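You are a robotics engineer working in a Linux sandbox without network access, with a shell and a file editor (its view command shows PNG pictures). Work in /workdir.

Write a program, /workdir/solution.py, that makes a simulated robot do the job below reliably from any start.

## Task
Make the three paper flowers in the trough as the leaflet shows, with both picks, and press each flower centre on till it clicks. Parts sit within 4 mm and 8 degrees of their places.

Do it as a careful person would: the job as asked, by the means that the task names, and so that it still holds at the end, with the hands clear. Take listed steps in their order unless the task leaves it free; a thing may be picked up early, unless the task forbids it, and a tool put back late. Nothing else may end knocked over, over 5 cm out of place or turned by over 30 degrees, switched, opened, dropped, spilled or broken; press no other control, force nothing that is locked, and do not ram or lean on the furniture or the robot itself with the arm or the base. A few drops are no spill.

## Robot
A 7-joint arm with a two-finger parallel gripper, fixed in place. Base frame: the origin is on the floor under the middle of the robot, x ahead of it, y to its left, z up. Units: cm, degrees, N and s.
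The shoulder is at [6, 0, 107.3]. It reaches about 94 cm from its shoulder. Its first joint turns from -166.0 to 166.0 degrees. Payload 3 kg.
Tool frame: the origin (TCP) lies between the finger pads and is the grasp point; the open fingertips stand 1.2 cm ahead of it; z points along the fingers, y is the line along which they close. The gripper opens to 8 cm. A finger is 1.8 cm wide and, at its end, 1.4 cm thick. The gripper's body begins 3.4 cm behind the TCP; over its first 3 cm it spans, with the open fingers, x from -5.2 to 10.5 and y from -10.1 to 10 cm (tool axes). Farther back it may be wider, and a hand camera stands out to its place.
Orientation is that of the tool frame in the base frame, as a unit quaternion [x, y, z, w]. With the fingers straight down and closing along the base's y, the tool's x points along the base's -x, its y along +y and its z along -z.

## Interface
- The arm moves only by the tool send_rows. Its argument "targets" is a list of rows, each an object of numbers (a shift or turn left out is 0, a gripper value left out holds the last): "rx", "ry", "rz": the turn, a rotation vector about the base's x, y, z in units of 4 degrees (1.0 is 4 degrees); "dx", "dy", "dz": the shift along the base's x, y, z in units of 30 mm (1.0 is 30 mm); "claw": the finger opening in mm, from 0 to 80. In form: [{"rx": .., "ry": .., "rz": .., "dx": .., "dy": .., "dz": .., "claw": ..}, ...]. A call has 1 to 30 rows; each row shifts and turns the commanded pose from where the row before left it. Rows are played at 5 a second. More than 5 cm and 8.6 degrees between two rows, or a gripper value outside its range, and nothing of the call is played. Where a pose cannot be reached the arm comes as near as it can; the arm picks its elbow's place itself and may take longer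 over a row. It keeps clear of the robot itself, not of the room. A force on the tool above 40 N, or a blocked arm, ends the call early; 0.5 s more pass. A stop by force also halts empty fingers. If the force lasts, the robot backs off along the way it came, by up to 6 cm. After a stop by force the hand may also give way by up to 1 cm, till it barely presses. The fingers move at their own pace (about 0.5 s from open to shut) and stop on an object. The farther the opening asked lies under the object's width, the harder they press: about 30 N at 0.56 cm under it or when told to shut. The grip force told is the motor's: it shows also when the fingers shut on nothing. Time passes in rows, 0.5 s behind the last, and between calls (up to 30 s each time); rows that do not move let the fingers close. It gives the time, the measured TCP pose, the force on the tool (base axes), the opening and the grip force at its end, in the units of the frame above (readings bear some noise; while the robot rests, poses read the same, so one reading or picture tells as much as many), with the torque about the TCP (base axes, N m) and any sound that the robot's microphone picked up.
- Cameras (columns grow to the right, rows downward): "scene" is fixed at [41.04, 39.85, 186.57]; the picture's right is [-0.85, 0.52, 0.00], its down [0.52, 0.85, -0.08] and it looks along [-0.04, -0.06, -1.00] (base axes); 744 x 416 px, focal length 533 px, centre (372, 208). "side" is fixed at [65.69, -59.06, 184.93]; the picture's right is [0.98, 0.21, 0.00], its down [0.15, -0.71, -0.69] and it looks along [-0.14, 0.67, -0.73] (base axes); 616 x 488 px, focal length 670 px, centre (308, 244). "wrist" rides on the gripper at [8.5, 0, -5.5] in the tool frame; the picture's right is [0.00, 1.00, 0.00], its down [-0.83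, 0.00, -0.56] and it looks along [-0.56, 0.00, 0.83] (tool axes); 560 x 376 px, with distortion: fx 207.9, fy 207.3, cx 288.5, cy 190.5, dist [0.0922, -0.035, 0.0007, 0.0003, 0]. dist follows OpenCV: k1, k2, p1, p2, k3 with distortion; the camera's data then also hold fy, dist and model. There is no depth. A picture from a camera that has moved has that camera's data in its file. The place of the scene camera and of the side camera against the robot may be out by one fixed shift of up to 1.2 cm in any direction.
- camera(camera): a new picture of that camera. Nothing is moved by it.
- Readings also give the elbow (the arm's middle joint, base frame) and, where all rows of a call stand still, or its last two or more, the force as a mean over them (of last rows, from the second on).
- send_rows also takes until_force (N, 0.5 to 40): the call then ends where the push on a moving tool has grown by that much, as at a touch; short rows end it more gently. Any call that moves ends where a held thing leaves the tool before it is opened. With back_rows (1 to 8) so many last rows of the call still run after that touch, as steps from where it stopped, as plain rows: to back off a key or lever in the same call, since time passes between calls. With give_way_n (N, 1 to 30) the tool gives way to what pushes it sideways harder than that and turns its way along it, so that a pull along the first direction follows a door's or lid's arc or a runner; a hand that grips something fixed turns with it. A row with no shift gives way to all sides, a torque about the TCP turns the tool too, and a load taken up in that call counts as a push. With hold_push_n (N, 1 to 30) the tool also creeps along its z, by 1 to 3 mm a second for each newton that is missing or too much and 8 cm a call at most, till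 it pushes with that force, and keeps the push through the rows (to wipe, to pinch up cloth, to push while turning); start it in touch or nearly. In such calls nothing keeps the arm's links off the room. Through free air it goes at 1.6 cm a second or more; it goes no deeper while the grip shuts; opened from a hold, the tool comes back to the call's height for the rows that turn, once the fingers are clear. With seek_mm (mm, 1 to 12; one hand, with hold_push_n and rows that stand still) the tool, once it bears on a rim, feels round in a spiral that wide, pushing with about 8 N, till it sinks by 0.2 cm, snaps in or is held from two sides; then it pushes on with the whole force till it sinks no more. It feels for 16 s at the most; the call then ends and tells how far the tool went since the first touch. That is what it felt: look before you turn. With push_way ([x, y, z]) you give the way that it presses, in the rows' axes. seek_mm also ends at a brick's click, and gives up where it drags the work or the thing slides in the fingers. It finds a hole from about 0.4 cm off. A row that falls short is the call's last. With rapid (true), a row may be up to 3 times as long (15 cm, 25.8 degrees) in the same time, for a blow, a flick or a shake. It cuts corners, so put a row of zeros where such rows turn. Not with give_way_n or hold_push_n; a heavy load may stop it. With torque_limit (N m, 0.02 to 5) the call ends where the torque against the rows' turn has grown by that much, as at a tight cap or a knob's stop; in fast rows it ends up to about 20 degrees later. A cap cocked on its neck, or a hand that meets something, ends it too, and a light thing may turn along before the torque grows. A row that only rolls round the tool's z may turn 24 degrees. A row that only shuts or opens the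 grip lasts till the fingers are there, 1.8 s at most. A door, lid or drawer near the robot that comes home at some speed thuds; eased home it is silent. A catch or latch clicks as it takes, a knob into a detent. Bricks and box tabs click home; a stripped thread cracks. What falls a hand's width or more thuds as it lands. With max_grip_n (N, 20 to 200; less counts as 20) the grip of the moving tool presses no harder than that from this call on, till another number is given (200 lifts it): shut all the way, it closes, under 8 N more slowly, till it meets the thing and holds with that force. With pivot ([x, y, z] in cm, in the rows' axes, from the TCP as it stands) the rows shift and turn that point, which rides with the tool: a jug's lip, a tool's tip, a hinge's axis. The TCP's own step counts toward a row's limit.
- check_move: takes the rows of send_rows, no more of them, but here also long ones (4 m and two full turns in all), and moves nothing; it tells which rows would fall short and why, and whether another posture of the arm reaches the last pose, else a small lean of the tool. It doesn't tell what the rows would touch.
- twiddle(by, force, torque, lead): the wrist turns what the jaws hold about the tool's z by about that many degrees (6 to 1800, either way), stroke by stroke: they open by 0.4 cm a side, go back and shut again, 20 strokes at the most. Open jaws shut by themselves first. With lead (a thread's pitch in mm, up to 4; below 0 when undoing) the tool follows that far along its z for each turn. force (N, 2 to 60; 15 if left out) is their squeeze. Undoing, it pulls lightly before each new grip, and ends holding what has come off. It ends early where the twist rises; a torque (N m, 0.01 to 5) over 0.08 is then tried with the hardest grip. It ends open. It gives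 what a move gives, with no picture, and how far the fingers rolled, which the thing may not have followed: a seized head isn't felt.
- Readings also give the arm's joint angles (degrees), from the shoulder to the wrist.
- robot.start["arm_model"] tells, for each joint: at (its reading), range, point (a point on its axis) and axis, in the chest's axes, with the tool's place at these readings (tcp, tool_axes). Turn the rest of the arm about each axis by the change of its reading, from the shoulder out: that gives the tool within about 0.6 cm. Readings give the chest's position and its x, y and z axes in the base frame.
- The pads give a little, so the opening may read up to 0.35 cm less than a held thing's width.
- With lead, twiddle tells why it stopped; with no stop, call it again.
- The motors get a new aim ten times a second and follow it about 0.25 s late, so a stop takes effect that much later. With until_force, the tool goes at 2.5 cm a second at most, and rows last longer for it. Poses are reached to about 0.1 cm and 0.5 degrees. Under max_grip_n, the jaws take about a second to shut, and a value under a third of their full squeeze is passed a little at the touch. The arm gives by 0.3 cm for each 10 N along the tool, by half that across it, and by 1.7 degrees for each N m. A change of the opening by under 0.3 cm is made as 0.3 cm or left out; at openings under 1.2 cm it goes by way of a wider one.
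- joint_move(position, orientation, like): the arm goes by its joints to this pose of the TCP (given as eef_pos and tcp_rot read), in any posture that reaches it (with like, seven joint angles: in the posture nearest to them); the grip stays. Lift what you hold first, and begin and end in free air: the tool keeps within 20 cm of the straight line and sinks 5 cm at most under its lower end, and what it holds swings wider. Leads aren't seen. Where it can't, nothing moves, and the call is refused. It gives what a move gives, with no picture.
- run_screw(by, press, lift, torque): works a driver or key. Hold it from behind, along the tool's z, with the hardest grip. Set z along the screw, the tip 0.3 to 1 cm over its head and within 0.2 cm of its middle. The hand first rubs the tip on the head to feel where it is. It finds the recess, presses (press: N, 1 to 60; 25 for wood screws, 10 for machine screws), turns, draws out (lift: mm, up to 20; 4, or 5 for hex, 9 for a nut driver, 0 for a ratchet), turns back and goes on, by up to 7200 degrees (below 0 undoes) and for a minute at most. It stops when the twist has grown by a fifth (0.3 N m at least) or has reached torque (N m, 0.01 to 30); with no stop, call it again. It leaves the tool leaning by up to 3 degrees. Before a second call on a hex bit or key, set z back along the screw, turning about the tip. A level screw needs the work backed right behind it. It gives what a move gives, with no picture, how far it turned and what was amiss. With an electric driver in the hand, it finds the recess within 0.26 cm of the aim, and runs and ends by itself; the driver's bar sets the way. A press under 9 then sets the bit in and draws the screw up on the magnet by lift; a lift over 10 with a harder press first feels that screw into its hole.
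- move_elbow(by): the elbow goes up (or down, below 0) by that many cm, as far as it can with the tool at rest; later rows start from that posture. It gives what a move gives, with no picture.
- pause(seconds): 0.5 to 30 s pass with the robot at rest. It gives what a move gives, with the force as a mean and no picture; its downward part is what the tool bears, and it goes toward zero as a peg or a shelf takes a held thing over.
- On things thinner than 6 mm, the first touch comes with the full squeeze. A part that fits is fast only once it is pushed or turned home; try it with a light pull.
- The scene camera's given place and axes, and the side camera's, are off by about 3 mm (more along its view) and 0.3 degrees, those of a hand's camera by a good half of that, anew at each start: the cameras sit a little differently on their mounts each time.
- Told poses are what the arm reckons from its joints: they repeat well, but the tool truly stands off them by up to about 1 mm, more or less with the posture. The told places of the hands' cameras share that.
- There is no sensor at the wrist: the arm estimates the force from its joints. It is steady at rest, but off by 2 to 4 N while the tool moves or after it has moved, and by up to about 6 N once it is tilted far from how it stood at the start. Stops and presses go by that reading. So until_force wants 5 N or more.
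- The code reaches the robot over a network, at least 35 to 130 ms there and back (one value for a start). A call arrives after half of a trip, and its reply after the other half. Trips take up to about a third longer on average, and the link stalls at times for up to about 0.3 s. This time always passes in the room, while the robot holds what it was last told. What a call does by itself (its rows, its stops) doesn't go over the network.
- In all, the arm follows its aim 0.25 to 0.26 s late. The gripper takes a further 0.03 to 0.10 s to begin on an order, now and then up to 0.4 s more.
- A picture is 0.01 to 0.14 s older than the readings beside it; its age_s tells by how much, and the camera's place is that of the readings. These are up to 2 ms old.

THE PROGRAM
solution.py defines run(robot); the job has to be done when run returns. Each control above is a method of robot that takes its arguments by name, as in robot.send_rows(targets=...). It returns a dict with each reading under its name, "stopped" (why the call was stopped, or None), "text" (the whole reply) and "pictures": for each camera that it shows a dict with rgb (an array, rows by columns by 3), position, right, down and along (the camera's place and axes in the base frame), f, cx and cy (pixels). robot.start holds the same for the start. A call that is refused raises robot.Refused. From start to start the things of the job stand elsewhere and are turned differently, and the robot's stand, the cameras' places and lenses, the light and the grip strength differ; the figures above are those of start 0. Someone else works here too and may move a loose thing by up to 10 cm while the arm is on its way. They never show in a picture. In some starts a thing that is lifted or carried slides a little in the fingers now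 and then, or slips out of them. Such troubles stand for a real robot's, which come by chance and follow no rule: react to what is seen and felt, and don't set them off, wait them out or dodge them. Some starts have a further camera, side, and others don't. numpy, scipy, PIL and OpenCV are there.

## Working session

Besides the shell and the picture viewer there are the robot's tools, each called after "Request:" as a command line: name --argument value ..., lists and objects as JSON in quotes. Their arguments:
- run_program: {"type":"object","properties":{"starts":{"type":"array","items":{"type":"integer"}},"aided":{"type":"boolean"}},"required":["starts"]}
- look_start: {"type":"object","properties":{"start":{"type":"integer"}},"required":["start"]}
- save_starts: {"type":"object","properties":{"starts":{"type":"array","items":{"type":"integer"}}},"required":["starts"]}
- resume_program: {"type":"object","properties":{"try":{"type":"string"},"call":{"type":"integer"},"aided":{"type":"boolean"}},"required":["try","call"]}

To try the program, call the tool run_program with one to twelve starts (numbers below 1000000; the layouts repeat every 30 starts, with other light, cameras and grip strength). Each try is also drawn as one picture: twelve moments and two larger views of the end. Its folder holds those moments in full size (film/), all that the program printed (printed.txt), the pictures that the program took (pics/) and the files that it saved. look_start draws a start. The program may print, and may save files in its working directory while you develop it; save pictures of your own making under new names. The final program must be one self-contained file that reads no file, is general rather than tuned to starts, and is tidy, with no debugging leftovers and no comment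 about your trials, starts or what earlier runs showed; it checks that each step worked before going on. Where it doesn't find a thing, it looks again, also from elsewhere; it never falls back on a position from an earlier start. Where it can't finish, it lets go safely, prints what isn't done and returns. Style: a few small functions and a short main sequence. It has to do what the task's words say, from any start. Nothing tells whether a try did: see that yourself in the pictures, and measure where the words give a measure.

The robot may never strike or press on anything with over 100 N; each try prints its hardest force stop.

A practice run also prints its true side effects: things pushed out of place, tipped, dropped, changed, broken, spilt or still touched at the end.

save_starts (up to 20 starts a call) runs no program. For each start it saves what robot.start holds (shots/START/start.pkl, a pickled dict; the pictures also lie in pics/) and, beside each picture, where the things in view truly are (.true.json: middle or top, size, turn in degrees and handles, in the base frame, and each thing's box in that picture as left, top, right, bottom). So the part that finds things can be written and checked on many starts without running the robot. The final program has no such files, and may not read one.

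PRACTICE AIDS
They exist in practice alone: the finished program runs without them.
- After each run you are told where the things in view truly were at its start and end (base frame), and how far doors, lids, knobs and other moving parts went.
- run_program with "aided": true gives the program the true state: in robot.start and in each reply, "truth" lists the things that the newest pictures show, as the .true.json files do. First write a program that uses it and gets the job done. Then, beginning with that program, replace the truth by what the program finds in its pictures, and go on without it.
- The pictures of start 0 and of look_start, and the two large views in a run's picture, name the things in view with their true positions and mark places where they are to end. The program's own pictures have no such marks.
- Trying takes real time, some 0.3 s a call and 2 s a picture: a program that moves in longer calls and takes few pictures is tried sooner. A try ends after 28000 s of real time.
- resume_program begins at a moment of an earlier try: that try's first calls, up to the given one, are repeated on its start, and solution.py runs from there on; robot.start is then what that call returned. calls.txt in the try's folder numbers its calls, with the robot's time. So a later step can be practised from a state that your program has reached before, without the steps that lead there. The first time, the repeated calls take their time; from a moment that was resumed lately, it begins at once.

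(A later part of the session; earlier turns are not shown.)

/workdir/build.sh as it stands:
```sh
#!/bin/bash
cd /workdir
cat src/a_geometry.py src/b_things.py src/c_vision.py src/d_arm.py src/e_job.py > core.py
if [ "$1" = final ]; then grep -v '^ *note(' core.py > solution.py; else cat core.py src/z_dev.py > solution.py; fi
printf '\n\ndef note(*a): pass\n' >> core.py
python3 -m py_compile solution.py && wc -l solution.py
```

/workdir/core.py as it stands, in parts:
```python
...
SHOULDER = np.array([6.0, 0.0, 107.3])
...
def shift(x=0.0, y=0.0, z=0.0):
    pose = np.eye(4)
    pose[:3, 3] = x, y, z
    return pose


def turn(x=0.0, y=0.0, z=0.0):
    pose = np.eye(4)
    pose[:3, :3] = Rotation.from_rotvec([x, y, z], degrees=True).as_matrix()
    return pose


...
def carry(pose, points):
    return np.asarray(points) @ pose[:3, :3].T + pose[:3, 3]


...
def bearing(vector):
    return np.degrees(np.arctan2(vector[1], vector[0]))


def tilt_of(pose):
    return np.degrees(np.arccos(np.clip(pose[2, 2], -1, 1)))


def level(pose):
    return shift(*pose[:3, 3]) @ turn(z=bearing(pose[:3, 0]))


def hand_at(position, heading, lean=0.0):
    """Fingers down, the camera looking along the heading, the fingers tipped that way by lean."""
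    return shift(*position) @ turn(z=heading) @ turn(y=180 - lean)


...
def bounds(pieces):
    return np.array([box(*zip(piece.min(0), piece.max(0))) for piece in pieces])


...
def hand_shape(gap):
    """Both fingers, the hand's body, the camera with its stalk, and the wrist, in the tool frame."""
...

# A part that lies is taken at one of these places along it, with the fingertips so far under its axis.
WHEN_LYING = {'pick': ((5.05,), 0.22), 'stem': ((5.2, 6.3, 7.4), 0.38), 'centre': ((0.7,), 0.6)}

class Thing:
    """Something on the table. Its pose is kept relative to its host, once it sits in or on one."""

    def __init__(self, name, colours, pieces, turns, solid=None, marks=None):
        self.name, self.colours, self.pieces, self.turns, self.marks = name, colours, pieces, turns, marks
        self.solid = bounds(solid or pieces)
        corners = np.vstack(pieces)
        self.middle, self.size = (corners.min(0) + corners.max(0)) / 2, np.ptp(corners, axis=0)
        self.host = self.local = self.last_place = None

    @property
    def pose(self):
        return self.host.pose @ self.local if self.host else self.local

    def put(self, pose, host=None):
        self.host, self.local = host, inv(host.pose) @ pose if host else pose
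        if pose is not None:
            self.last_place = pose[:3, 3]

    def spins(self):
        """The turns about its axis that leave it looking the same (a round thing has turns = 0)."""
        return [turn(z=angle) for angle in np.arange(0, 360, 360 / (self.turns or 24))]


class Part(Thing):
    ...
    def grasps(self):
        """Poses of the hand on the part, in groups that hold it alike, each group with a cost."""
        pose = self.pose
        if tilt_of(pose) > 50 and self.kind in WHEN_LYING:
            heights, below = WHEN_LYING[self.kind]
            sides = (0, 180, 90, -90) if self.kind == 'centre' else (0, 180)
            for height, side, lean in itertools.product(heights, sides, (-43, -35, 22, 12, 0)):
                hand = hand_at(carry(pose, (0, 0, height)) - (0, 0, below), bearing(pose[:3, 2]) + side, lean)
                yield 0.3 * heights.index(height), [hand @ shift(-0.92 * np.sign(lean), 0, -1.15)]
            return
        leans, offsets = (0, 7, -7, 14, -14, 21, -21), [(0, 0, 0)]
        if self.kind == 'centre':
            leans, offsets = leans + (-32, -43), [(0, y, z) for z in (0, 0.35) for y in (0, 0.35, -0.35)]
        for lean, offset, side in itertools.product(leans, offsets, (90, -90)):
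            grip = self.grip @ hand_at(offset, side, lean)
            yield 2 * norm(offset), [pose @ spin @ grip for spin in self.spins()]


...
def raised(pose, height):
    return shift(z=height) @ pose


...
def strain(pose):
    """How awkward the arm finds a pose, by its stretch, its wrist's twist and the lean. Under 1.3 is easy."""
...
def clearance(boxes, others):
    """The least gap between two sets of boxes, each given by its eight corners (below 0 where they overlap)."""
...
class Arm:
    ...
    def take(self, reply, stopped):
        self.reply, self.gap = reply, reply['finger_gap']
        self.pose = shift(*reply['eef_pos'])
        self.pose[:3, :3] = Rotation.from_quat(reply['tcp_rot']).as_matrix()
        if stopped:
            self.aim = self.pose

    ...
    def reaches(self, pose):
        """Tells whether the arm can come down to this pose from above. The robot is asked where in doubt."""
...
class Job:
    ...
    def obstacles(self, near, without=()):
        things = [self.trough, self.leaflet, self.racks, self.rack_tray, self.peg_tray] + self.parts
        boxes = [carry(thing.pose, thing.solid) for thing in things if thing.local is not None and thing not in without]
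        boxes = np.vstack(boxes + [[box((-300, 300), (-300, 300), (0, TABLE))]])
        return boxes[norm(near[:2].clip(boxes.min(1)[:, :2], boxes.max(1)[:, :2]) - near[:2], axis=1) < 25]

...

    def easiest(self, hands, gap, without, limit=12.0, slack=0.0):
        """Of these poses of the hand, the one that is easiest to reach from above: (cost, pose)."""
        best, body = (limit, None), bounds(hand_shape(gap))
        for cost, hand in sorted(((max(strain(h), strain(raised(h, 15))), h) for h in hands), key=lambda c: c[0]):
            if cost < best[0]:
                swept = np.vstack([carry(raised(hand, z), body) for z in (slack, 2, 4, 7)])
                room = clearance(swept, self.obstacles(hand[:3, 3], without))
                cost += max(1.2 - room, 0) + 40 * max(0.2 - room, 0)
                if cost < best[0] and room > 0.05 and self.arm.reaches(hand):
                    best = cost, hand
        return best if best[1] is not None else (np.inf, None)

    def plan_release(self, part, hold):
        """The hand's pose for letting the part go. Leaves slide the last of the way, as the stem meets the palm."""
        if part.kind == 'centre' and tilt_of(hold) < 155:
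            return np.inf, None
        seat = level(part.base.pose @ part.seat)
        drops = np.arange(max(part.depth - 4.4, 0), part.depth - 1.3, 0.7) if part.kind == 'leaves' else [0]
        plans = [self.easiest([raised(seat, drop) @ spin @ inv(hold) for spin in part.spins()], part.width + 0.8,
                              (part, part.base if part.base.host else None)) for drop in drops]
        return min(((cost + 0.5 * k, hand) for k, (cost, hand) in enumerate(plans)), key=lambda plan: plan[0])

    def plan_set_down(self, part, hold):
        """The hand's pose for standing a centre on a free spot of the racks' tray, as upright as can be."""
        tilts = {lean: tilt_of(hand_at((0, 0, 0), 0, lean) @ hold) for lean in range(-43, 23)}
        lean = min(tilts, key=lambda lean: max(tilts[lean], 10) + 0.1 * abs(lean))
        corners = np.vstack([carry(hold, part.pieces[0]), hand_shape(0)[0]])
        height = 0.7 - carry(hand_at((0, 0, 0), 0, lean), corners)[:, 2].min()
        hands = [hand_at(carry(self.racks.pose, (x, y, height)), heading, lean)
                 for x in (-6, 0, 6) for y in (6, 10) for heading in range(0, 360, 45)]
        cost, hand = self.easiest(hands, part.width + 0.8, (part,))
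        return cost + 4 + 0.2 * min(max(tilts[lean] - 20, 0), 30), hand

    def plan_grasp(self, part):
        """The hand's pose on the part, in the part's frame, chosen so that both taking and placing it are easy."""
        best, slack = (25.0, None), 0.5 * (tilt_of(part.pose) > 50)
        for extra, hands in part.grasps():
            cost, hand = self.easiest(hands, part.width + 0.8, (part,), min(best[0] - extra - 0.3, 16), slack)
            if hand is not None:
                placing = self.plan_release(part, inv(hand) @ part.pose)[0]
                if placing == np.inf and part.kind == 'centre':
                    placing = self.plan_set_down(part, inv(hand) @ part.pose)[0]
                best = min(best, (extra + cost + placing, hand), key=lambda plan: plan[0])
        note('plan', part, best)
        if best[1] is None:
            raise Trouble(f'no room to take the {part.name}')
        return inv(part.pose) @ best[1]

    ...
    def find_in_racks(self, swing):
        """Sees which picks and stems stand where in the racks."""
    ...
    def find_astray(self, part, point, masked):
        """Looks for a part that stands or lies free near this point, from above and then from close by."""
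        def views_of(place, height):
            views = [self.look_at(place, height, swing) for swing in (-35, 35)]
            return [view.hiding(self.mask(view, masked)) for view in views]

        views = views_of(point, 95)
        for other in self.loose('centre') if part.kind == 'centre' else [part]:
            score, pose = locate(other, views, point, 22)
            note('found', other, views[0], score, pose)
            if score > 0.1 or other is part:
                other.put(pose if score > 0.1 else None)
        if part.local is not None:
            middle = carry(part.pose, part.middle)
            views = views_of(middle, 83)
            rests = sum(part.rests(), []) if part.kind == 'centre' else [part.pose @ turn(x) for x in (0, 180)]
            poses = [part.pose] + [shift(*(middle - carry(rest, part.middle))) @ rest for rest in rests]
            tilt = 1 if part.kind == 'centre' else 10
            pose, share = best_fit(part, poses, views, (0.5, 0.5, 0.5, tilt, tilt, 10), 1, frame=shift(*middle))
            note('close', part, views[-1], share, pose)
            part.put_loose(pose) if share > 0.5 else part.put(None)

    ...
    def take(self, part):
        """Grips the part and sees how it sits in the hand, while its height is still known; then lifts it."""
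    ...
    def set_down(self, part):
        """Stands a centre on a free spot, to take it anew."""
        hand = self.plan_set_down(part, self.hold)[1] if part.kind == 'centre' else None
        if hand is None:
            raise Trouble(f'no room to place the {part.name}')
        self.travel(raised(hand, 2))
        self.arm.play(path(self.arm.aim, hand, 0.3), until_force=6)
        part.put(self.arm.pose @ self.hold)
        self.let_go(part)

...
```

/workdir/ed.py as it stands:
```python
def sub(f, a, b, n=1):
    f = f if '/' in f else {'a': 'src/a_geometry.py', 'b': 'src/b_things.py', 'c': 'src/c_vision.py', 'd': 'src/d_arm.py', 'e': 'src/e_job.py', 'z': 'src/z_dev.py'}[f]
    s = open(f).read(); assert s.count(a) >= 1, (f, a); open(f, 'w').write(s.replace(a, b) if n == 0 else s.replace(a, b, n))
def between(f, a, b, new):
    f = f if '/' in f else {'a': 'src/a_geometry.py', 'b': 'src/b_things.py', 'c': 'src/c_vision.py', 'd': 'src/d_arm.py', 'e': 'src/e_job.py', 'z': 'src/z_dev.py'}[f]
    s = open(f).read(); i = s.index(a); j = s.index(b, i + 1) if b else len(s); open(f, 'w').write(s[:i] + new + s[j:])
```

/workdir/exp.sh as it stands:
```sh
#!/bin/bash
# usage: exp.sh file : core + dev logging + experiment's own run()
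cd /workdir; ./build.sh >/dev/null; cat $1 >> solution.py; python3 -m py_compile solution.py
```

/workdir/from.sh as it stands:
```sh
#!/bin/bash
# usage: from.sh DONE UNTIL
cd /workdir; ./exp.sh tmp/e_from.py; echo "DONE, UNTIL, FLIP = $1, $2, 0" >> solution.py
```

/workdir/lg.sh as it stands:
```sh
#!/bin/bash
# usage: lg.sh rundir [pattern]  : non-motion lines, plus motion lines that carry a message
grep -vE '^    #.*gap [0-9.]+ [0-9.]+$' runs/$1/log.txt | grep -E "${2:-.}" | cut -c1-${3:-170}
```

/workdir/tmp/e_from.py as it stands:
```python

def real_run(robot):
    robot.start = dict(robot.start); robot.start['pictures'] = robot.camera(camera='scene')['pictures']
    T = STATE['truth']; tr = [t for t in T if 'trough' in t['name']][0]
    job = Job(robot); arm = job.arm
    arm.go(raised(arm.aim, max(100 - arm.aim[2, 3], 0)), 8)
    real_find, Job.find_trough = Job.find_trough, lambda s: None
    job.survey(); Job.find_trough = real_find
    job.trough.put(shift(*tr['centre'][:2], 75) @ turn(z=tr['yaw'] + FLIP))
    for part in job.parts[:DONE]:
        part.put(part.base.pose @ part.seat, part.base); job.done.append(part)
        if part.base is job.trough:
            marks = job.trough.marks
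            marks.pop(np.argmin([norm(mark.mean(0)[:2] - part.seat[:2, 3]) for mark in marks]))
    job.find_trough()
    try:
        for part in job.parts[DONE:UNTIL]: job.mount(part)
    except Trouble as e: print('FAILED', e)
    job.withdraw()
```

```bash
cd /workdir && ./lg.sh 029_start2 . 150 | tail -48; ls runs/029_start2 | grep brown
```

```text
table [46.3  40.12 75.  ] yaw 167.1 tilt 0.0 [61.17 53.6  75.  ] yaw -48.9 tilt 59.3 [67.91 17.56 75.01] yaw 130.3 tilt 0.0 [24.95 62.57 75.01] yaw 13
 p4 trough 0.30 [46.28 40.16 75.  ] yaw 167.2 tilt 0.0 | err [ 0.08 -0.04  0.02] yaw 0.2 true tilt 0
 p5 racks 0.98 [67.85 17.53 74.98] yaw 130.6 tilt 0.0 
 p7 found brown centre 0.39 [52.86 30.1  75.91] yaw -104.4 tilt 90.0 
 p7 found cream centre 0.43 [83.16 21.35 75.5 ] yaw -0.5 tilt 0.0 
 p9 close brown centre 0.96 [51.41 30.58 75.86] yaw 78.9 tilt 90.1 
#23 PLAN brown centre 11.75 heading 79 lean 22
 p10 close brown centre 0.90 [51.41 30.62 75.85] yaw 75.4 tilt 90.3 
 p11 close brown centre 0.91 [51.43 30.69 75.83] yaw 72.6 tilt 90.0 
 p12 rest brown centre 0.51 [0.81 0.72 0.57] change [0.04 0.02 0.  ] 
 p14 found brown centre 0.52 [63.07  6.63 76.33] yaw 47.7 tilt 90.0 
 p14 found cream centre 0.18 [ 75.4  -14.01  75.65] yaw -43.0 tilt 90.1 
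 p16 close brown centre 0.87 [63.14  6.75 76.25] yaw 43.1 tilt 89.7 
#73 PLAN brown centre 8.78 heading 133 lean 22
 p17 close brown centre 0.93 [63.08  6.86 76.25] yaw 45.5 tilt 89.6 
 p18 close brown centre 0.95 [63.1   6.73 76.31] yaw 45.1 tilt 89.4 
 p19 rest brown centre 0.78 [0.11 0.01 0.91] change [0.01 0.01 0.  ] 
 p21 found brown centre 0.52 [63.98  6.04 75.49] yaw -1.6 tilt 0.1 
 p21 found cream centre 0.23 [61.33 -1.81 75.44] yaw 131.6 tilt 90.1 
 p23 close brown centre 0.92 [63.98  6.05 75.56] yaw -1.4 tilt 0.2 
#108 PLAN brown centre 1.50 heading 44 lean 0
 p24 close brown centre 0.85 [64.02  6.08 75.56] yaw -1.3 tilt 0.0 
 p25 close brown centre 0.89 [64.04  6.08 75.51] yaw -1.2 tilt 0.1 
 p26 rest brown centre 0.72 [ 0.04 -0.01  1.85] change [-0.01 -0.01  0.  ] 
 p27 held brown centre 0.86 [0.04 0.   1.85] change [-0.    0.01 -0.01] [-0.16  0.   -0.03] 
 p27 base trough 0.98 [46.35 40.28 75.1 ] yaw 167.2 tilt 0.0 | err [0.15 0.08 0.12] yaw 0.2 true tilt 0
 p27 stem dark green stem 0.89 [46.22 39.7  77.2 ] yaw 167.2 tilt 0.5 | err [0.08 0.05 0.1 ] yaw -0.0 true tilt 0
 p28 held brown centre 0.89 [ 0.04 -0.01  1.85] change [-0.   -0.01  0.  ] [ 0.22 -0.    0.02] 
 p28 base trough 0.96 [46.35 40.22 75.09] yaw 167.4 tilt 0.0 | err [0.15 0.02 0.1 ] yaw 0.4 true tilt 0
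 p28 stem dark green stem 0.78 [46.22 39.63 77.19] yaw 167.4 tilt 0.2 | err [0.1  0.03 0.09] yaw 0.0 true tilt 0
miss [ 0.01  0.01 -0.03] [-0.25  0.06  0.06]
    #133 t854 n1 [46.39 39.76 89.78] h92 e[0.22 0.1  0.76] F[1.6, -0.5, 16.7] gap 1.46 30.1 heard: snap
 p29 base trough 0.99 [46.3  40.19 75.07] yaw 167.3 tilt 0.0 | err [ 0.1  -0.01  0.09] yaw 0.3 true tilt 0
 p29 stem dark green stem 0.00 [46.16 39.61 77.17] yaw 167.3 tilt 0.2 | err [0.04 0.01 0.07] yaw -0.0 true tilt 0
 p29 check brown centre 0.73 [46.15 39.58 88.06] yaw 167.2 tilt 0.5 
sits brown centre -0.11 -0.0
d007_found_brown_centre.jpg
d009_close_brown_centre.jpg
d010_close_brown_centre.jpg
d011_close_brown_centre.jpg
d014_found_brown_centre.jpg
d016_close_brown_centre.jpg
d017_close_brown_centre.jpg
d018_close_brown_centre.jpg
d021_found_brown_centre.jpg
d023_close_brown_centre.jpg
d024_close_brown_centre.jpg
d025_close_brown_centre.jpg
d029_check_brown_centre.jpg
```

```bash
cd /workdir && python3 - <<'E'
from ed import *
sub('e',"""            if score > 0.1 or other is part:
                other.put(pose if score > 0.1 else None)
""","""            if score > (0.1 if other is part else 0.3):
                other.put(pose)
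""")
E
./from.sh 3 4
```

```text
(no output)
```

Request:
resume_program --try "runs/027_start6" --call 116 --aided true

```text
start 6: the program ran to its end; ended at 373 s after 121 calls; force stops 0; side effects: none; picture: runs/030_start6/film.png
truly, at the start (base frame, cm): flower trough middle [45.9, 35.0, 77.4], turned -126.0 degrees; short stem middle [73.6, 26.2, 79.9], turned -45.0 degrees; leaf pair middle [26.5, 47.8, 76.7], turned -58.0 degrees; large petal ring middle [33.8, 65.9, 76.9], turned -48.0 degrees; small petal ring middle [32.8, 53.5, 76.8], turned -48.0 degrees; long stem middle [78.2, 21.6, 81.4], turned -45.0 degrees; leaf pair middle [20.8, 54.2, 76.7], turned -43.0 degrees; large petal ring middle [28.1, 72.2, 76.9], turned -48.0 degrees; small petal ring middle [27.1, 59.9, 76.8], turned -48.0 degrees; medium stem middle [69.0, 30.8, 80.6], turned -45.0 degrees; leaf pair middle [15.1, 60.5, 76.7], turned -28.0 degrees; large petal ring middle [39.6, 59.5, 76.9], turned -48.0 degrees; small petal ring middle [21.5, 66.1, 76.8], turned -48.0 degrees; heart pick middle [69.7, 17.4, 78.3], turned -45.0 degrees; butterfly pick middle [64.4, 22.7, 78.3], turned -45.0 degrees; flower centre middle [81.4, 14.9, 76.3], turned -170.0 degrees
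truly, at the end (base frame, cm): flower trough middle [45.9, 35.0, 77.4], turned -126.0 degrees; short stem middle [73.6, 26.2, 79.9], turned -45.0 degrees; leaf pair middle [26.5, 47.8, 76.7], turned -58.0 degrees; large petal ring middle [33.8, 65.9, 76.9], turned -48.0 degrees; small petal ring middle [32.8, 53.5, 76.8], turned -48.0 degrees; long stem middle [46.4, 34.6, 83.0], turned -21.0 degrees; leaf pair middle [20.8, 54.2, 76.7], turned -43.0 degrees; large petal ring middle [28.1, 72.2, 76.9], turned -48.0 degrees; small petal ring middle [27.1, 59.9, 76.8], turned -48.0 degrees; medium stem middle [49.2, 28.5, 75.5], turned -11.0 degrees; leaf pair middle [15.1, 60.5, 76.7], turned -28.0 degrees; large petal ring middle [39.6, 59.5, 76.9], turned -48.0 degrees; small petal ring middle [21.5, 66.1, 76.8], turned -48.0 degrees; heart pick middle [46.5, 39.2, 79.9], turned 54.0 degrees; butterfly pick middle [42.0, 33.2, 79.9], turned 54.0 degrees; flower centre middle [81.4, 14.9, 76.3], turned -170.0 degrees
Trying again: no room to take the light brown stem
Trying again: no room to take the light brown stem
Trying again: no room to take the light brown stem
Trying again: no room to take the light brown stem
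Trying again: no room to take the light brown stem
Trying again: no room to take the light brown stem
Trying again: no room to take the light brown stem
Trying again: no room to take the light brown stem
Trying again: no room to take the light brown stem
FAILED the light brown stem could not be set
calls 121 pics 42 cpu 21 done 3
```

```bash
cd /workdir && ./lg.sh 030_start6 . 170 | tail -60
```

```text
table [45.9  35.01 75.  ] yaw -126.2 tilt 0.0 [62.74 52.11 75.  ] yaw -46.4 tilt 59.3 [68.75 18.22 74.98] yaw 135.1 tilt 0.0 [27.54 60.1  75.01] yaw 132.2 tilt 0.0 [-0.11
 p4 trough 0.72 [45.81 34.96 75.  ] yaw -126.2 tilt 0.1 | err [-0.09 -0.03  0.02] yaw -0.2 true tilt 0
 p5 racks 0.97 [68.73 18.36 74.96] yaw 135.1 tilt 0.0 
 p5 found light brown stem 0.00 [77.93 21.11 75.46] yaw 135.1 tilt 0.0 
 p5 found light green stem 0.43 [73.66 26.15 75.46] yaw 135.1 tilt 0.0 | err [ 0.06 -0.05 -0.04] yaw -0.0 true tilt 0
 p6 racks 0.99 [68.7  18.4  74.96] yaw 135.2 tilt 0.0 
 p6 found light brown stem 0.01 [77.68 21.5  75.46] yaw 135.2 tilt 0.0 
 p6 found light green stem 0.40 [73.9  26.55 75.46] yaw 135.2 tilt 0.0 | err [ 0.3   0.35 -0.04] yaw -0.0 true tilt 0
 p8 found light brown stem 0.33 [50.38 33.3  75.78] yaw -9.8 tilt 88.6 | err [ 0.3  -0.28  0.41] yaw 0.0 true tilt 90
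 p10 close light brown stem 0.85 [50.22 33.58 75.34] yaw -11.1 tilt 89.4 | err [ 0.03  0.02 -0.11] yaw -0.0 true tilt 90
#23 PLAN light brown stem 25.00 None
TROUBLE no room to take the light brown stem
 p12 found light brown stem 0.46 [50.21 33.66 75.33] yaw -11.0 tilt 89.9 | err [ 0.03  0.11 -0.16] yaw 0.0 true tilt 90
 p14 close light brown stem 0.81 [50.17 33.59 75.46] yaw -10.9 tilt 90.2 | err [ 0.    0.04 -0.06] yaw -0.0 true tilt 90
#35 PLAN light brown stem 25.00 None
TROUBLE no room to take the light brown stem
 p16 found light brown stem 0.46 [50.22 33.63 75.31] yaw -11.2 tilt 89.1 | err [ 0.03  0.08 -0.1 ] yaw 0.0 true tilt 90
 p18 close light brown stem 0.86 [50.2  33.59 75.4 ] yaw -11.0 tilt 89.8 | err [ 0.02  0.04 -0.08] yaw 0.0 true tilt 90
#47 PLAN light brown stem 25.00 None
TROUBLE no room to take the light brown stem
 p20 found light brown stem 0.46 [50.23 33.65 75.23] yaw -11.0 tilt 89.3 | err [ 0.04  0.09 -0.21] yaw 0.0 true tilt 90
 p22 close light brown stem 0.81 [50.2  33.6  75.39] yaw -11.0 tilt 89.7 | err [ 0.02  0.04 -0.08] yaw -0.0 true tilt 90
#59 PLAN light brown stem 25.00 None
TROUBLE no room to take the light brown stem
 p24 found light brown stem 0.49 [50.23 33.62 75.21] yaw -11.2 tilt 88.9 | err [ 0.03  0.07 -0.18] yaw -0.0 true tilt 90
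 p26 close light brown stem 0.80 [50.17 33.6  75.46] yaw -10.8 tilt 90.0 | err [ 0.    0.04 -0.04] yaw 0.0 true tilt 90
#71 PLAN light brown stem 25.00 None
TROUBLE no room to take the light brown stem
 p28 found light brown stem 0.46 [50.21 33.63 75.32] yaw -11.0 tilt 89.6 | err [ 0.03  0.08 -0.14] yaw -0.0 true tilt 90
 p30 close light brown stem 0.85 [50.21 33.58 75.31] yaw -11.0 tilt 89.8 | err [ 0.03  0.03 -0.17] yaw -0.0 true tilt 90
#83 PLAN light brown stem 25.00 None
TROUBLE no room to take the light brown stem
 p32 found light brown stem 0.48 [50.22 33.66 75.23] yaw -11.2 tilt 89.0 | err [ 0.02  0.1  -0.18] yaw -0.0 true tilt 90
 p34 close light brown stem 0.82 [50.18 33.61 75.45] yaw -10.9 tilt 89.7 | err [ 0.    0.05 -0.02] yaw 0.0 true tilt 90
#95 PLAN light brown stem 25.00 None
TROUBLE no room to take the light brown stem
 p36 found light brown stem 0.46 [50.18 33.66 75.34] yaw -10.9 tilt 89.4 | err [ 0.    0.1  -0.11] yaw -0.0 true tilt 90
 p38 close light brown stem 0.83 [50.18 33.6  75.44] yaw -11.0 tilt 89.6 | err [-0.01  0.04 -0.03] yaw 0.0 true tilt 90
#107 PLAN light brown stem 25.00 None
TROUBLE no room to take the light brown stem
 p40 found light brown stem 0.46 [50.21 33.65 75.32] yaw -11.0 tilt 89.4 | err [ 0.03  0.1  -0.12] yaw -0.0 true tilt 90
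 p42 close light brown stem 0.82 [50.15 33.6  75.49] yaw -10.9 tilt 90.0 | err [-0.02  0.04 -0.01] yaw -0.0 true tilt 90
#119 PLAN light brown stem 25.00 None
TROUBLE no room to take the light brown stem
```

View /workdir/runs/030_start6/d010_close_light_brown_stem.jpg

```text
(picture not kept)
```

```bash
cd /workdir && python3 - <<'E'
from ed import *
between('b',"# A part that lies is taken","\n\nclass Thing:",'''# How a lying part may be taken: the places along it, the hand's turns and rolls, the fingertips' depth under its axis.
WHEN_LYING = {'pick': ((5.05,), (0, 180), (0,), 0.22), 'stem': ((5.2, 6.5, 8.2, 1.5), (0, 180), (0, 4, -4), 0.38),
              'centre': ((0.7,), (0, 180, 90, -90), (0,), 0.6)}
''')
between('b',"            heights, below = WHEN_LYING","            return\n",'''            places, sides, rolls, depth = WHEN_LYING[self.kind]
            for roll, place, side, lean in itertools.product(rolls, places, sides, (-43, -35, 22, 12, 0)):
                corner = carry(pose, (0, 0, place)) - (0, 0, depth - 0.03 * abs(roll))
                hand = hand_at(corner, bearing(pose[:3, 2]) + side, lean) @ turn(roll)
                yield 0.4 * places.index(place) + abs(roll) / 4, [hand @ shift(-0.92 * np.sign(lean), 0, -1.15)]
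''')
sub('e',"def easiest(self, hands, gap, without, limit=12.0, slack=0.0):","def easiest(self, hands, gap, without, limit=12.0, slack=0.0, load=()):")
sub('e',"best, body = (limit, None), bounds(hand_shape(gap))","best, body = (limit, None), np.array([*bounds(hand_shape(gap)), *load])")
between('e',"    def plan_set_down(self","    def plan_grasp",'''    def plan_set_down(self, part, hold):
        """The hand's pose for putting a part on a free spot of the racks' tray, from where it is easy to take.

        A centre is set as upright as can be. A stem or a pick is laid across the arm's line of reach.
        """
        def error(lean):
            tilt = tilt_of(hand_at((0, 0, 0), 0, lean) @ hold)
            return max(tilt - 10, 0) if part.kind == 'centre' else abs(tilt - 90)

        lean = min(range(-43, 23), key=lambda lean: error(lean) + 0.1 * abs(lean))
        corners = np.vstack([*carry(hold, np.vstack(part.pieces)), hand_shape(0)[0]])
        height = 0.7 - carry(hand_at((0, 0, 0), 0, lean), corners)[:, 2].min()
        spots = carry(self.racks.pose, [(x, y, height) for x in (-6, 0, 6) for y in (5, 10)])
        turns = range(0, 360, 45) if part.kind == 'centre' else (60, 80, 100, 120)
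        hands = [hand_at(spot, bearing(spot - SHOULDER) + angle, lean) for spot in spots for angle in turns]
        cost, hand = self.easiest(hands, part.width + 0.8, (part,), load=carry(hold, part.solid))
        return cost + 6 + 0.2 * min(max(error(lean) - 10, 0), 30), hand

''')
sub('e',"if placing == np.inf and part.kind == 'centre':","if placing == np.inf and part.kind in WHEN_LYING:")
sub('e',"""        if part.kind == 'centre' and tilt_of(hold) < 155:""","""        if tilt_of(hold) < (155 if part.kind == 'centre' else 120):""")
sub('e','''"""Stands a centre on a free spot, to take it anew."""
        hand = self.plan_set_down(part, self.hold)[1] if part.kind == 'centre' else None''','''"""Puts the part on a free spot, to take it anew."""
        hand = self.plan_set_down(part, self.hold)[1] if part.kind in WHEN_LYING else None''')
E
./from.sh 3 4
```

```text
(no output)
```

Request:
resume_program --try "runs/027_start6" --call 116 --aided true

```text
start 6: the program ran to its end; ended at 781 s after 988 calls; force stops 0; side effects: none; picture: runs/031_start6/film.png
truly, at the start (base frame, cm): flower trough middle [45.9, 35.0, 77.4], turned -126.0 degrees; short stem middle [73.6, 26.2, 79.9], turned -45.0 degrees; leaf pair middle [26.5, 47.8, 76.7], turned -58.0 degrees; large petal ring middle [33.8, 65.9, 76.9], turned -48.0 degrees; small petal ring middle [32.8, 53.5, 76.8], turned -48.0 degrees; long stem middle [78.2, 21.6, 81.4], turned -45.0 degrees; leaf pair middle [20.8, 54.2, 76.7], turned -43.0 degrees; large petal ring middle [28.1, 72.2, 76.9], turned -48.0 degrees; small petal ring middle [27.1, 59.9, 76.8], turned -48.0 degrees; medium stem middle [69.0, 30.8, 80.6], turned -45.0 degrees; leaf pair middle [15.1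, 60.5, 76.7], turned -28.0 degrees; large petal ring middle [39.6, 59.5, 76.9], turned -48.0 degrees; small petal ring middle [21.5, 66.1, 76.8], turned -48.0 degrees; heart pick middle [69.7, 17.4, 78.3], turned -45.0 degrees; butterfly pick middle [64.4, 22.7, 78.3], turned -45.0 degrees; flower centre middle [81.4, 14.9, 76.3], turned -170.0 degrees
truly, at the end (base frame, cm): flower trough middle [45.9, 35.0, 77.4], turned -126.0 degrees; short stem middle [74.3, 26.4, 79.9], turned -45.0 degrees; leaf pair middle [26.5, 47.8, 76.7], turned -58.0 degrees; large petal ring middle [33.8, 65.9, 76.9], turned -48.0 degrees; small petal ring middle [32.8, 53.5, 76.8], turned -48.0 degrees; long stem middle [46.3, 34.7, 83.0], turned -21.0 degrees; leaf pair middle [20.8, 54.2, 76.7], turned -43.0 degrees; large petal ring middle [28.1, 72.2, 76.9], turned -48.0 degrees; small petal ring middle [27.1, 59.9, 76.8], turned -48.0 degrees; medium stem middle [57.5, 15.7, 75.9], turned 8.0 degrees; leaf pair middle [15.1, 60.5, 76.7], turned -28.0 degrees; large petal ring middle [39.6, 59.5, 76.9], turned -48.0 degrees; small petal ring middle [21.5, 66.1, 76.8], turned -48.0 degrees; heart pick middle [46.5, 39.2, 79.9], turned 54.0 degrees; butterfly pick middle [42.0, 33.2, 79.9], turned 54.0 degrees; flower centre middle [81.8, 15.0, 76.3], turned -170.0 degrees
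FAILED the light brown stem could not be set
calls 988 pics 77 cpu 58 done 3
```

```bash
cd /workdir && ./lg.sh 031_start6 . 170 | sed -n '8,60p'
```

```text
 p6 found light green stem 0.38 [73.91 26.53 75.46] yaw 135.2 tilt 0.0 | err [ 0.31  0.33 -0.04] yaw -0.0 true tilt 0
 p8 found light brown stem 0.33 [50.54 33.3  76.  ] yaw -10.9 tilt 90.2 | err [ 0.36 -0.26  0.49] yaw 0.0 true tilt 90
 p10 close light brown stem 0.83 [50.18 33.59 75.46] yaw -11.0 tilt 90.0 | err [ 0.    0.03 -0.03] yaw -0.0 true tilt 90
#25 PLAN light brown stem 11.73 heading 79 lean 4
 p11 close light brown stem 0.84 [50.18 33.55 75.46] yaw -11.3 tilt 89.6 | err [-0.03  0.   -0.  ] yaw 0.0 true tilt 90
 p12 close light brown stem 0.82 [50.16 33.56 75.46] yaw -11.0 tilt 89.9 | err [-0.03  0.01 -0.03] yaw -0.0 true tilt 90
    #36 t206 n7 [48.62 25.5  76.36] h79 e[0. 0. 0.] F[-0.5, 0.5, -1.3] gap 1.43 0.1 stopped in row 7: the force on the tool changed by as much as was asked; the commanded
 p13 rest light brown stem 0.82 [-8.13 -0.01  0.86] change [ 0.09 -0.03 -0.  ] | err [-0.04 -0.18  0.07] yaw 0.0 true tilt 90
 p15 found light brown stem 0.55 [59.54 23.43 76.7 ] yaw -13.5 tilt 99.8 | err [ 0.08 -0.01 -0.08] yaw 0.0 true tilt 92
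 p17 close light brown stem 0.87 [59.57 23.37 76.08] yaw -14.5 tilt 91.7 | err [-0.02 -0.11  0.02] yaw 0.0 true tilt 92
#108 PLAN light brown stem 7.08 heading 76 lean 0
 p18 close light brown stem 0.90 [59.56 23.47 76.08] yaw -14.6 tilt 91.8 | err [-0.03 -0.02  0.01] yaw 0.0 true tilt 92
 p19 close light brown stem 0.92 [59.59 23.44 76.01] yaw -14.7 tilt 91.5 | err [-0.02 -0.03 -0.02] yaw -0.0 true tilt 92
    #119 t268 n7 [58.28 18.38 76.7 ] h75 e[0. 0. 0.] F[0.1, -0.2, 0.0] gap 1.5 0.1 stopped in row 7: the force on the tool changed by as much as was asked; the commanded 
 p20 rest light brown stem 0.93 [-5.27 -0.01  0.71] change [-0.04 -0.01  0.  ] | err [ 0.02 -0.01 -0.02] yaw -0.0 true tilt 92
 p22 found light brown stem 0.59 [57.16 20.7  76.11] yaw 7.0 tilt 98.3 | err [ 0.24 -0.05 -0.53] yaw 0.0 true tilt 92
 p24 close light brown stem 0.90 [57.2  20.75 75.88] yaw 5.1 tilt 91.4 | err [ 0.1  -0.07 -0.15] yaw -0.0 true tilt 92
#237 PLAN light brown stem 7.41 heading 95 lean 0
 p25 close light brown stem 0.95 [57.23 20.87 75.88] yaw 4.8 tilt 91.4 | err [ 0.1   0.05 -0.15] yaw -0.0 true tilt 92
 p26 close light brown stem 0.93 [57.14 20.78 76.03] yaw 4.8 tilt 91.3 | err [-0.   -0.04  0.01] yaw 0.0 true tilt 92
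 p27 rest light brown stem 0.94 [-5.19  0.03  0.64] change [ 0.01  0.03 -0.  ] | err [ 0.02 -0.06  0.01] yaw 0.0 true tilt 91
 p29 found light brown stem 0.50 [56.24 20.58 76.1 ] yaw 9.8 tilt 93.4 | err [ 0.13  0.02 -0.1 ] yaw -0.0 true tilt 92
 p31 close light brown stem 0.00 [56.24 20.58 76.1 ] yaw 9.8 tilt 93.4 
 p33 found light brown stem 0.10 [40.89 17.74 75.23] yaw -0.0 tilt 3.1 
 p35 found light brown stem 0.51 [64.1  16.49 74.85] yaw 1.0 tilt 89.5 | err [ 0.59 -0.16 -1.01] yaw 0.0 true tilt 90
 p37 close light brown stem 0.93 [63.62 16.64 75.72] yaw 1.5 tilt 90.9 | err [ 0.15 -0.01 -0.26] yaw -0.0 true tilt 90
#350 PLAN light brown stem 7.47 heading 91 lean 0
 p38 close light brown stem 0.93 [63.66 16.81 75.72] yaw 1.7 tilt 90.9 | err [ 0.2   0.17 -0.26] yaw 0.0 true tilt 90
 p39 close light brown stem 0.90 [63.51 16.67 75.94] yaw 1.3 tilt 90.3 | err [0.02 0.02 0.01] yaw 0.0 true tilt 90
 p40 rest light brown stem 0.93 [-5.16  0.01  0.72] change [ 0.09  0.01 -0.  ] | err [-0.07 -0.07  0.01] yaw 0.0 true tilt 91
 p42 found light brown stem 0.52 [56.63 20.63 76.21] yaw 9.9 tilt 98.0 | err [ 0.16 -0.01 -0.41] yaw 0.0 true tilt 92
 p44 close light brown stem 0.91 [56.64 20.62 75.95] yaw 7.7 tilt 91.1 | err [ 0.02 -0.09 -0.04] yaw -0.0 true tilt 92
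#483 PLAN light brown stem 7.23 heading 98 lean 0
 p45 close light brown stem 0.94 [56.65 20.66 75.95] yaw 7.2 tilt 91.0 | err [-0.01 -0.04 -0.04] yaw -0.0 true tilt 92
 p46 close light brown stem 0.92 [56.59 20.63 76.03] yaw 7.4 tilt 91.2 | err [-0.04 -0.07  0.02] yaw 0.0 true tilt 92
 p47 rest light brown stem 0.94 [-5.22  0.04  0.66] change [ 0.01  0.04 -0.  ] | err [-0.03 -0.08  0.02] yaw -0.0 true tilt 91
 p49 found light brown stem 0.06 [42.63 16.24 76.51] yaw 0.1 tilt 6.5 
 p51 found light brown stem 0.48 [56.72 20.62 76.49] yaw 9.6 tilt 100.3 | err [ 0.19  0.03 -0.33] yaw -0.0 true tilt 91
 p53 close light brown stem 0.92 [56.78 20.68 75.84] yaw 7.6 tilt 91.4 | err [ 0.04 -0.02 -0.18] yaw -0.0 true tilt 91
#620 PLAN light brown stem 7.42 heading 97 lean 0
 p54 close light brown stem 0.92 [56.81 20.81 75.84] yaw 7.2 tilt 91.3 | err [ 0.04  0.1  -0.17] yaw -0.0 true tilt 91
 p55 close light brown stem 0.92 [56.75 20.7  75.95] yaw 7.0 tilt 91.0 | err [-0.04 -0.01 -0.04] yaw 0.0 true tilt 91
    #631 t576 n7 [57.34 15.54 76.71] h97 e[0. 0. 0.] F[0.3, 0.7, -0.9] gap 1.46 0.0 stopped in row 7: the force on the tool changed by as much as was asked; the commanded
 p56 rest light brown stem 0.92 [-5.21  0.03  0.71] change [-0.02  0.03  0.  ] | err [ 0.02  0.   -0.04] yaw -0.0 true tilt 91
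 p58 found light brown stem 0.32 [57.97 10.6  75.71] yaw -178.2 tilt 85.6 | err [0.01 0.03 0.21] yaw -0.0 true tilt 91
 p60 close light brown stem 0.92 [57.57 20.75 75.94] yaw -176.6 tilt 91.7 | err [ 0.07 -0.09 -0.12] yaw -0.0 true tilt 91
#732 PLAN light brown stem 7.32 heading 93 lean 0
 p61 close light brown stem 0.94 [57.56 20.79 75.94] yaw -176.8 tilt 91.4 | err [ 0.05 -0.05 -0.09] yaw -0.0 true tilt 91
 p62 close light brown stem 0.90 [57.49 20.77 76.03] yaw -176.8 tilt 91.4 | err [-0.01 -0.07 -0.  ] yaw -0.0 true tilt 91
    #743 t639 n7 [57.85 15.57 76.7 ] h93 e[0. 0. 0.] F[-1.6, -1.1, 0.7] gap 1.51 0.0 stopped in row 7: the force on the tool changed by as much as was asked; the commande
 p63 rest light brown stem 0.94 [-5.2   0.01  0.66] change [ 0.01  0.01 -0.  ] | err [-0.05 -0.07 -0.  ] yaw -0.0 true tilt 91
 p65 found light brown stem 0.53 [56.83 20.78 76.25] yaw 6.9 tilt 93.0 | err [0.05 0.07 0.08] yaw -0.0 true tilt 92
 p67 close light brown stem 0.90 [56.86 20.7  75.94] yaw 6.3 tilt 91.0 | err [ 0.03 -0.02 -0.05] yaw 0.0 true tilt 92
```

```bash
cd /workdir && cp tmp/e_from.py tmp/e_x.py && python3 - <<'E'
s=open('tmp/e_x.py').read()
s=s[:s.index("    try:\n        for part in job.parts[DONE")]+'''    part = job.parts[3]; job.find_in_racks(0)
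    seat = level(part.base.pose @ part.seat); p = carry(seat, (0, 0, 5.6)); away = bearing(p - SHOULDER)
    body = bounds(hand_shape(1.5))
    for lean in (47, 55, -55, -68):
        row = []
        for rel in range(-120, 220, 30):
            h = hand_at(p, away + rel, lean) @ shift(0.7 * np.sign(lean), 0, -0.9)
            room = clearance(np.vstack([carry(raised(h, z), body) for z in (0, 2, 4, 7)]), job.obstacles(p, (part,)))
            row.append(f"{rel}:{'Y' if arm.reaches(h) else 'n'} {room:.1f} s{strain(h):.0f}")
        print(lean, ' | '.join(row))
    print('trough axis rel', bearing(seat[:3, 0]) - away)
DONE, UNTIL, FLIP = 3, 4, 0
'''
open('tmp/e_x.py','w').write(s)
E
./exp.sh tmp/e_x.py
```

```text
(no output)
```

Request:
resume_program --try "runs/027_start6" --call 116 --aided true

```text
start 6: the program ran to its end; ended at 176 s after 58 calls; force stops 0; side effects: none; picture: runs/032_start6/film.png
truly, at the start (base frame, cm): flower trough middle [45.9, 35.0, 77.4], turned -126.0 degrees; short stem middle [73.6, 26.2, 79.9], turned -45.0 degrees; leaf pair middle [26.5, 47.8, 76.7], turned -58.0 degrees; large petal ring middle [33.8, 65.9, 76.9], turned -48.0 degrees; small petal ring middle [32.8, 53.5, 76.8], turned -48.0 degrees; long stem middle [78.2, 21.6, 81.4], turned -45.0 degrees; leaf pair middle [20.8, 54.2, 76.7], turned -43.0 degrees; large petal ring middle [28.1, 72.2, 76.9], turned -48.0 degrees; small petal ring middle [27.1, 59.9, 76.8], turned -48.0 degrees; medium stem middle [69.0, 30.8, 80.6], turned -45.0 degrees; leaf pair middle [15.1, 60.5, 76.7], turned -28.0 degrees; large petal ring middle [39.6, 59.5, 76.9], turned -48.0 degrees; small petal ring middle [21.5, 66.1, 76.8], turned -48.0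 degrees; heart pick middle [69.7, 17.4, 78.3], turned -45.0 degrees; butterfly pick middle [64.4, 22.7, 78.3], turned -45.0 degrees; flower centre middle [81.4, 14.9, 76.3], turned -170.0 degrees
truly, at the end (base frame, cm): flower trough middle [45.9, 35.0, 77.4], turned -126.0 degrees; short stem middle [73.6, 26.2, 79.9], turned -45.0 degrees; leaf pair middle [26.5, 47.8, 76.7], turned -58.0 degrees; large petal ring middle [33.8, 65.9, 76.9], turned -48.0 degrees; small petal ring middle [32.8, 53.5, 76.8], turned -48.0 degrees; long stem middle [46.4, 34.6, 83.0], turned -21.0 degrees; leaf pair middle [20.8, 54.2, 76.7], turned -43.0 degrees; large petal ring middle [28.1, 72.2, 76.9], turned -48.0 degrees; small petal ring middle [27.1, 59.9, 76.8], turned -48.0 degrees; medium stem middle [49.2, 28.5, 75.5], turned -11.0 degrees; leaf pair middle [15.1, 60.5, 76.7], turned -28.0 degrees; large petal ring middle [39.6, 59.5, 76.9], turned -48.0 degrees; small petal ring middle [21.5, 66.1, 76.8], turned -48.0 degrees; heart pick middle [46.5, 39.2, 79.9], turned 54.0 degrees; butterfly pick middle [42.0, 33.2, 79.9], turned 54.0 degrees; flower centre middle [81.4, 14.9, 76.3], turned -170.0 degrees
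47 -120:Y -2.5 s7 | -90:Y -0.4 s5 | -60:Y -0.2 s3 | -30:Y 1.1 s2 | 0:Y 1.5 s2 | 30:Y 1.5 s2 | 60:Y 1.5 s2 | 90:Y 1.5 s2 | 120:Y -0.3 s2 | 150:Y -2.5 s4 | 180:Y -3.8 s6 | 210:Y -3.8 s8
55 -120:Y -2.7 s8 | -90:Y -0.3 s6 | -60:n -0.4 s4 | -30:Y 0.8 s3 | 0:n 0.8 s3 | 30:Y 0.8 s2 | 60:Y 0.8 s2 | 90:Y -0.2 s3 | 120:Y -0.2 s3 | 150:Y -2.6 s4 | 180:Y -3.8 s6 | 210:Y -4.1 s8
-55 -120:Y 1.4 s8 | -90:Y 1.4 s6 | -60:Y 0.1 s4 | -30:Y -2.6 s3 | 0:Y -3.8 s3 | 30:Y -3.8 s2 | 60:Y -2.7 s2 | 90:Y -0.3 s3 | 120:Y -0.4 s3 | 150:Y 1.1 s4 | 180:n 1.4 s6 | 210:n 1.4 s8
-68 -120:Y 0.7 s8 | -90:Y 1.3 s6 | -60:Y -0.2 s4 | -30:Y -2.1 s3 | 0:Y -3.0 s3 | 30:Y -3.0 s3 | 60:Y -2.0 s3 | 90:Y -1.0 s3 | 120:Y -0.6 s3 | 150:Y -0.1 s5 | 180:n 0.8 s7 | 210:Y 1.1 s9
trough axis rel -164.7201809841889
calls 58 pics 5 cpu 2 done 3
```

```bash
cd /workdir && python3 - <<'E'
from ed import *
between('e',"        turns = range(0, 360, 45) if part.kind","    def plan_grasp",'''        hands = [hand_at(spot, heading, lean) for spot in spots for heading in range(0, 360, 24)]
        if part.kind != 'centre':
            hands = [hand for hand in hands if strain(hand_at(hand[:3, 3], bearing((hand @ hold)[:3, 2]), -43)) < 3]
        cost, hand = self.easiest(hands, part.width + 0.8, (part,), load=carry(hold, part.solid))
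        return cost + 10 + 0.2 * min(max(error(lean) - 10, 0), 30), hand

''')
sub('e',"A stem or a pick is laid across the arm's line of reach.","A stem or a pick is laid so that a leaning hand can take it.")
sub('e',"best, slack = (25.0, None)","best, slack = (35.0, None)")
E
./from.sh 3 4
```

```text
(no output)
```

Request:
resume_program --try "runs/027_start6" --call 116 --aided true

```text
start 6: the program ran to its end; ended at 329 s after 199 calls; force stops 0; side effects: none; picture: runs/033_start6/film.png
truly, at the start (base frame, cm): flower trough middle [45.9, 35.0, 77.4], turned -126.0 degrees; short stem middle [73.6, 26.2, 79.9], turned -45.0 degrees; leaf pair middle [26.5, 47.8, 76.7], turned -58.0 degrees; large petal ring middle [33.8, 65.9, 76.9], turned -48.0 degrees; small petal ring middle [32.8, 53.5, 76.8], turned -48.0 degrees; long stem middle [78.2, 21.6, 81.4], turned -45.0 degrees; leaf pair middle [20.8, 54.2, 76.7], turned -43.0 degrees; large petal ring middle [28.1, 72.2, 76.9], turned -48.0 degrees; small petal ring middle [27.1, 59.9, 76.8], turned -48.0 degrees; medium stem middle [69.0, 30.8, 80.6], turned -45.0 degrees; leaf pair middle [15.1, 60.5, 76.7], turned -28.0 degrees; large petal ring middle [39.6, 59.5, 76.9], turned -48.0 degrees; small petal ring middle [21.5, 66.1, 76.8], turned -48.0 degrees; heart pick middle [69.7, 17.4, 78.3], turned -45.0 degrees; butterfly pick middle [64.4, 22.7, 78.3], turned -45.0 degrees; flower centre middle [81.4, 14.9, 76.3], turned -170.0 degrees
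truly, at the end (base frame, cm): flower trough middle [45.9, 35.0, 77.4], turned -126.0 degrees; short stem middle [73.6, 26.2, 79.9], turned -45.0 degrees; leaf pair middle [26.5, 47.8, 76.7], turned -58.0 degrees; large petal ring middle [33.8, 65.9, 76.9], turned -48.0 degrees; small petal ring middle [32.8, 53.5, 76.8], turned -48.0 degrees; long stem middle [46.3, 34.7, 83.0], turned -21.0 degrees; leaf pair middle [20.8, 54.2, 76.7], turned -43.0 degrees; large petal ring middle [28.1, 72.2, 76.9], turned -48.0 degrees; small petal ring middle [27.1, 59.9, 76.8], turned -48.0 degrees; medium stem middle [41.9, 28.6, 82.3], turned 158.0 degrees; leaf pair middle [15.1, 60.5, 76.7], turned -28.0 degrees; large petal ring middle [39.6, 59.5, 76.9], turned -48.0 degrees; small petal ring middle [21.5, 66.1, 76.8], turned -48.0 degrees; heart pick middle [46.5, 39.2, 79.9], turned 54.0 degrees; butterfly pick middle [42.0, 33.2, 79.9], turned 54.0 degrees; flower centre middle [81.4, 14.9, 76.3], turned -170.0 degrees
calls 199 pics 27 cpu 12 done 4
```

```bash
cd /workdir && ./lg.sh 033_start6 . 170 | sed -n '11,60p'
```

```text
#24 PLAN light brown stem 17.94 heading 79 lean 0
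 p11 close light brown stem 0.74 [50.22 33.61 75.35] yaw -11.2 tilt 89.8 | err [ 0.03  0.05 -0.13] yaw 0.0 true tilt 90
 p12 close light brown stem 0.74 [50.19 33.6  75.37] yaw -11.0 tilt 89.8 | err [ 0.01  0.04 -0.12] yaw 0.0 true tilt 90
    #35 t205 n7 [48.6  25.46 76.46] h79 e[0. 0. 0.] F[1.1, 0.2, -0.7] gap 1.43 0.0 stopped in row 6: the force on the tool changed by as much as was asked; the commanded 
 p13 rest light brown stem 0.84 [-8.24  0.    1.06] change [ 0.07  0.   -0.  ] | err [-0.01 -0.02 -0.02] yaw -0.0 true tilt 90
 p15 found light brown stem 0.46 [58.91 20.24 76.97] yaw 50.1 tilt 94.8 | err [-0.24 -0.24  0.64] yaw 0.0 true tilt 91
 p17 close light brown stem 0.74 [59.16 20.45 76.34] yaw 49.4 tilt 93.5 | err [-0.04 -0.1   0.13] yaw -0.0 true tilt 91
#161 PLAN light brown stem 6.62 heading -41 lean 35
 p18 close light brown stem 0.76 [59.13 20.38 76.34] yaw 49.7 tilt 93.8 | err [-0.05 -0.14  0.1 ] yaw 0.0 true tilt 91
 p19 close light brown stem 0.70 [59.17 20.47 76.3 ] yaw 48.6 tilt 92.3 | err [-0.07 -0.13  0.19] yaw 0.0 true tilt 91
 p20 rest light brown stem 0.88 [4.77 0.08 4.19] change [-0.    0.08  0.  ] | err [ 0.06 -0.1   0.19] yaw 0.0 true tilt 91
 p21 held light brown stem 0.82 [ 4.51 -0.01  4.67] change [-0.27 -0.09  0.48] [ 0.35 -4.06 -0.74] | err [-0.07 -0.03  0.04] yaw 0.0 true tilt 56
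 p21 base trough 0.98 [45.82 34.99 74.97] yaw -126.2 tilt 0.0 | err [-0.08 -0.01 -0.02] yaw -0.2 true tilt 0
 p22 held light brown stem 0.97 [ 4.44 -0.    4.77] change [-0.07  0.    0.1 ] [-0.05 -0.91 -0.  ] | err [-0.03 -0.16 -0.01] yaw 0.0 true tilt 1
 p22 base trough 0.93 [45.83 35.03 75.03] yaw -126.2 tilt 0.0 | err [-0.07  0.03  0.04] yaw -0.2 true tilt 0
miss [ 0.01 -0.12  0.08] [-1.08  0.06 -0.03]
 p23 held light brown stem 0.96 [ 4.42 -0.    4.8 ] change [-0.02 -0.    0.03] [-0.   -0.26 -0.  ] | err [-0.07 -0.06 -0.  ] yaw -0.0 true tilt 1
 p23 base trough 0.91 [45.82 35.03 75.05] yaw -126.2 tilt 0.0 | err [-0.08  0.03  0.07] yaw -0.2 true tilt 0
miss [ 0.03 -0.04 -0.  ] [-1.33  0.09 -0.05]
 p24 held light brown stem 0.96 [ 4.42 -0.    4.81] change [0. 0. 0.] [-0.    0.    0.01] | err [ 0.   -0.11 -0.02] yaw -0.0 true tilt 1
 p24 base trough 0.92 [45.82 35.03 75.05] yaw -126.2 tilt 0.0 | err [-0.08  0.03  0.06] yaw -0.2 true tilt 0
miss [0.06 0.01 0.02] [-1.33  0.08 -0.05]
 p25 held light brown stem 0.95 [ 4.42 -0.    4.81] change [-0.   -0.    0.01] [-0.01 -0.06 -0.03] | err [-0.06 -0.06 -0.01] yaw 0.0 true tilt 1
 p25 base trough 0.90 [45.83 35.04 75.05] yaw -126.2 tilt 0.0 | err [-0.07  0.04  0.07] yaw -0.2 true tilt 0
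miss [-0.06 -0.03  0.01] [-1.4   0.1  -0.05]
 p26 held light brown stem 0.99 [ 4.42 -0.    4.82] change [-0. -0.  0.] [ 0.01 -0.01  0.  ] | err [-0.04 -0.1   0.02] yaw -0.0 true tilt 1
 p26 base trough 0.92 [45.82 35.03 75.04] yaw -126.2 tilt 0.0 | err [-0.07  0.03  0.06] yaw -0.2 true tilt 0
miss [ 0.    0.   -0.03] [-1.42  0.1  -0.08]
 p27 base trough 0.99 [45.88 35.05 74.97] yaw -126.3 tilt 0.0 | err [-0.02  0.05 -0.02] yaw -0.3 true tilt 0
 p27 check light brown stem 0.92 [41.93 28.64 77.04] yaw -126.2 tilt 0.3 | err [ 0.06  0.04 -0.11] yaw 0.0 true tilt 0
sits light brown stem -0.03 0.0
```

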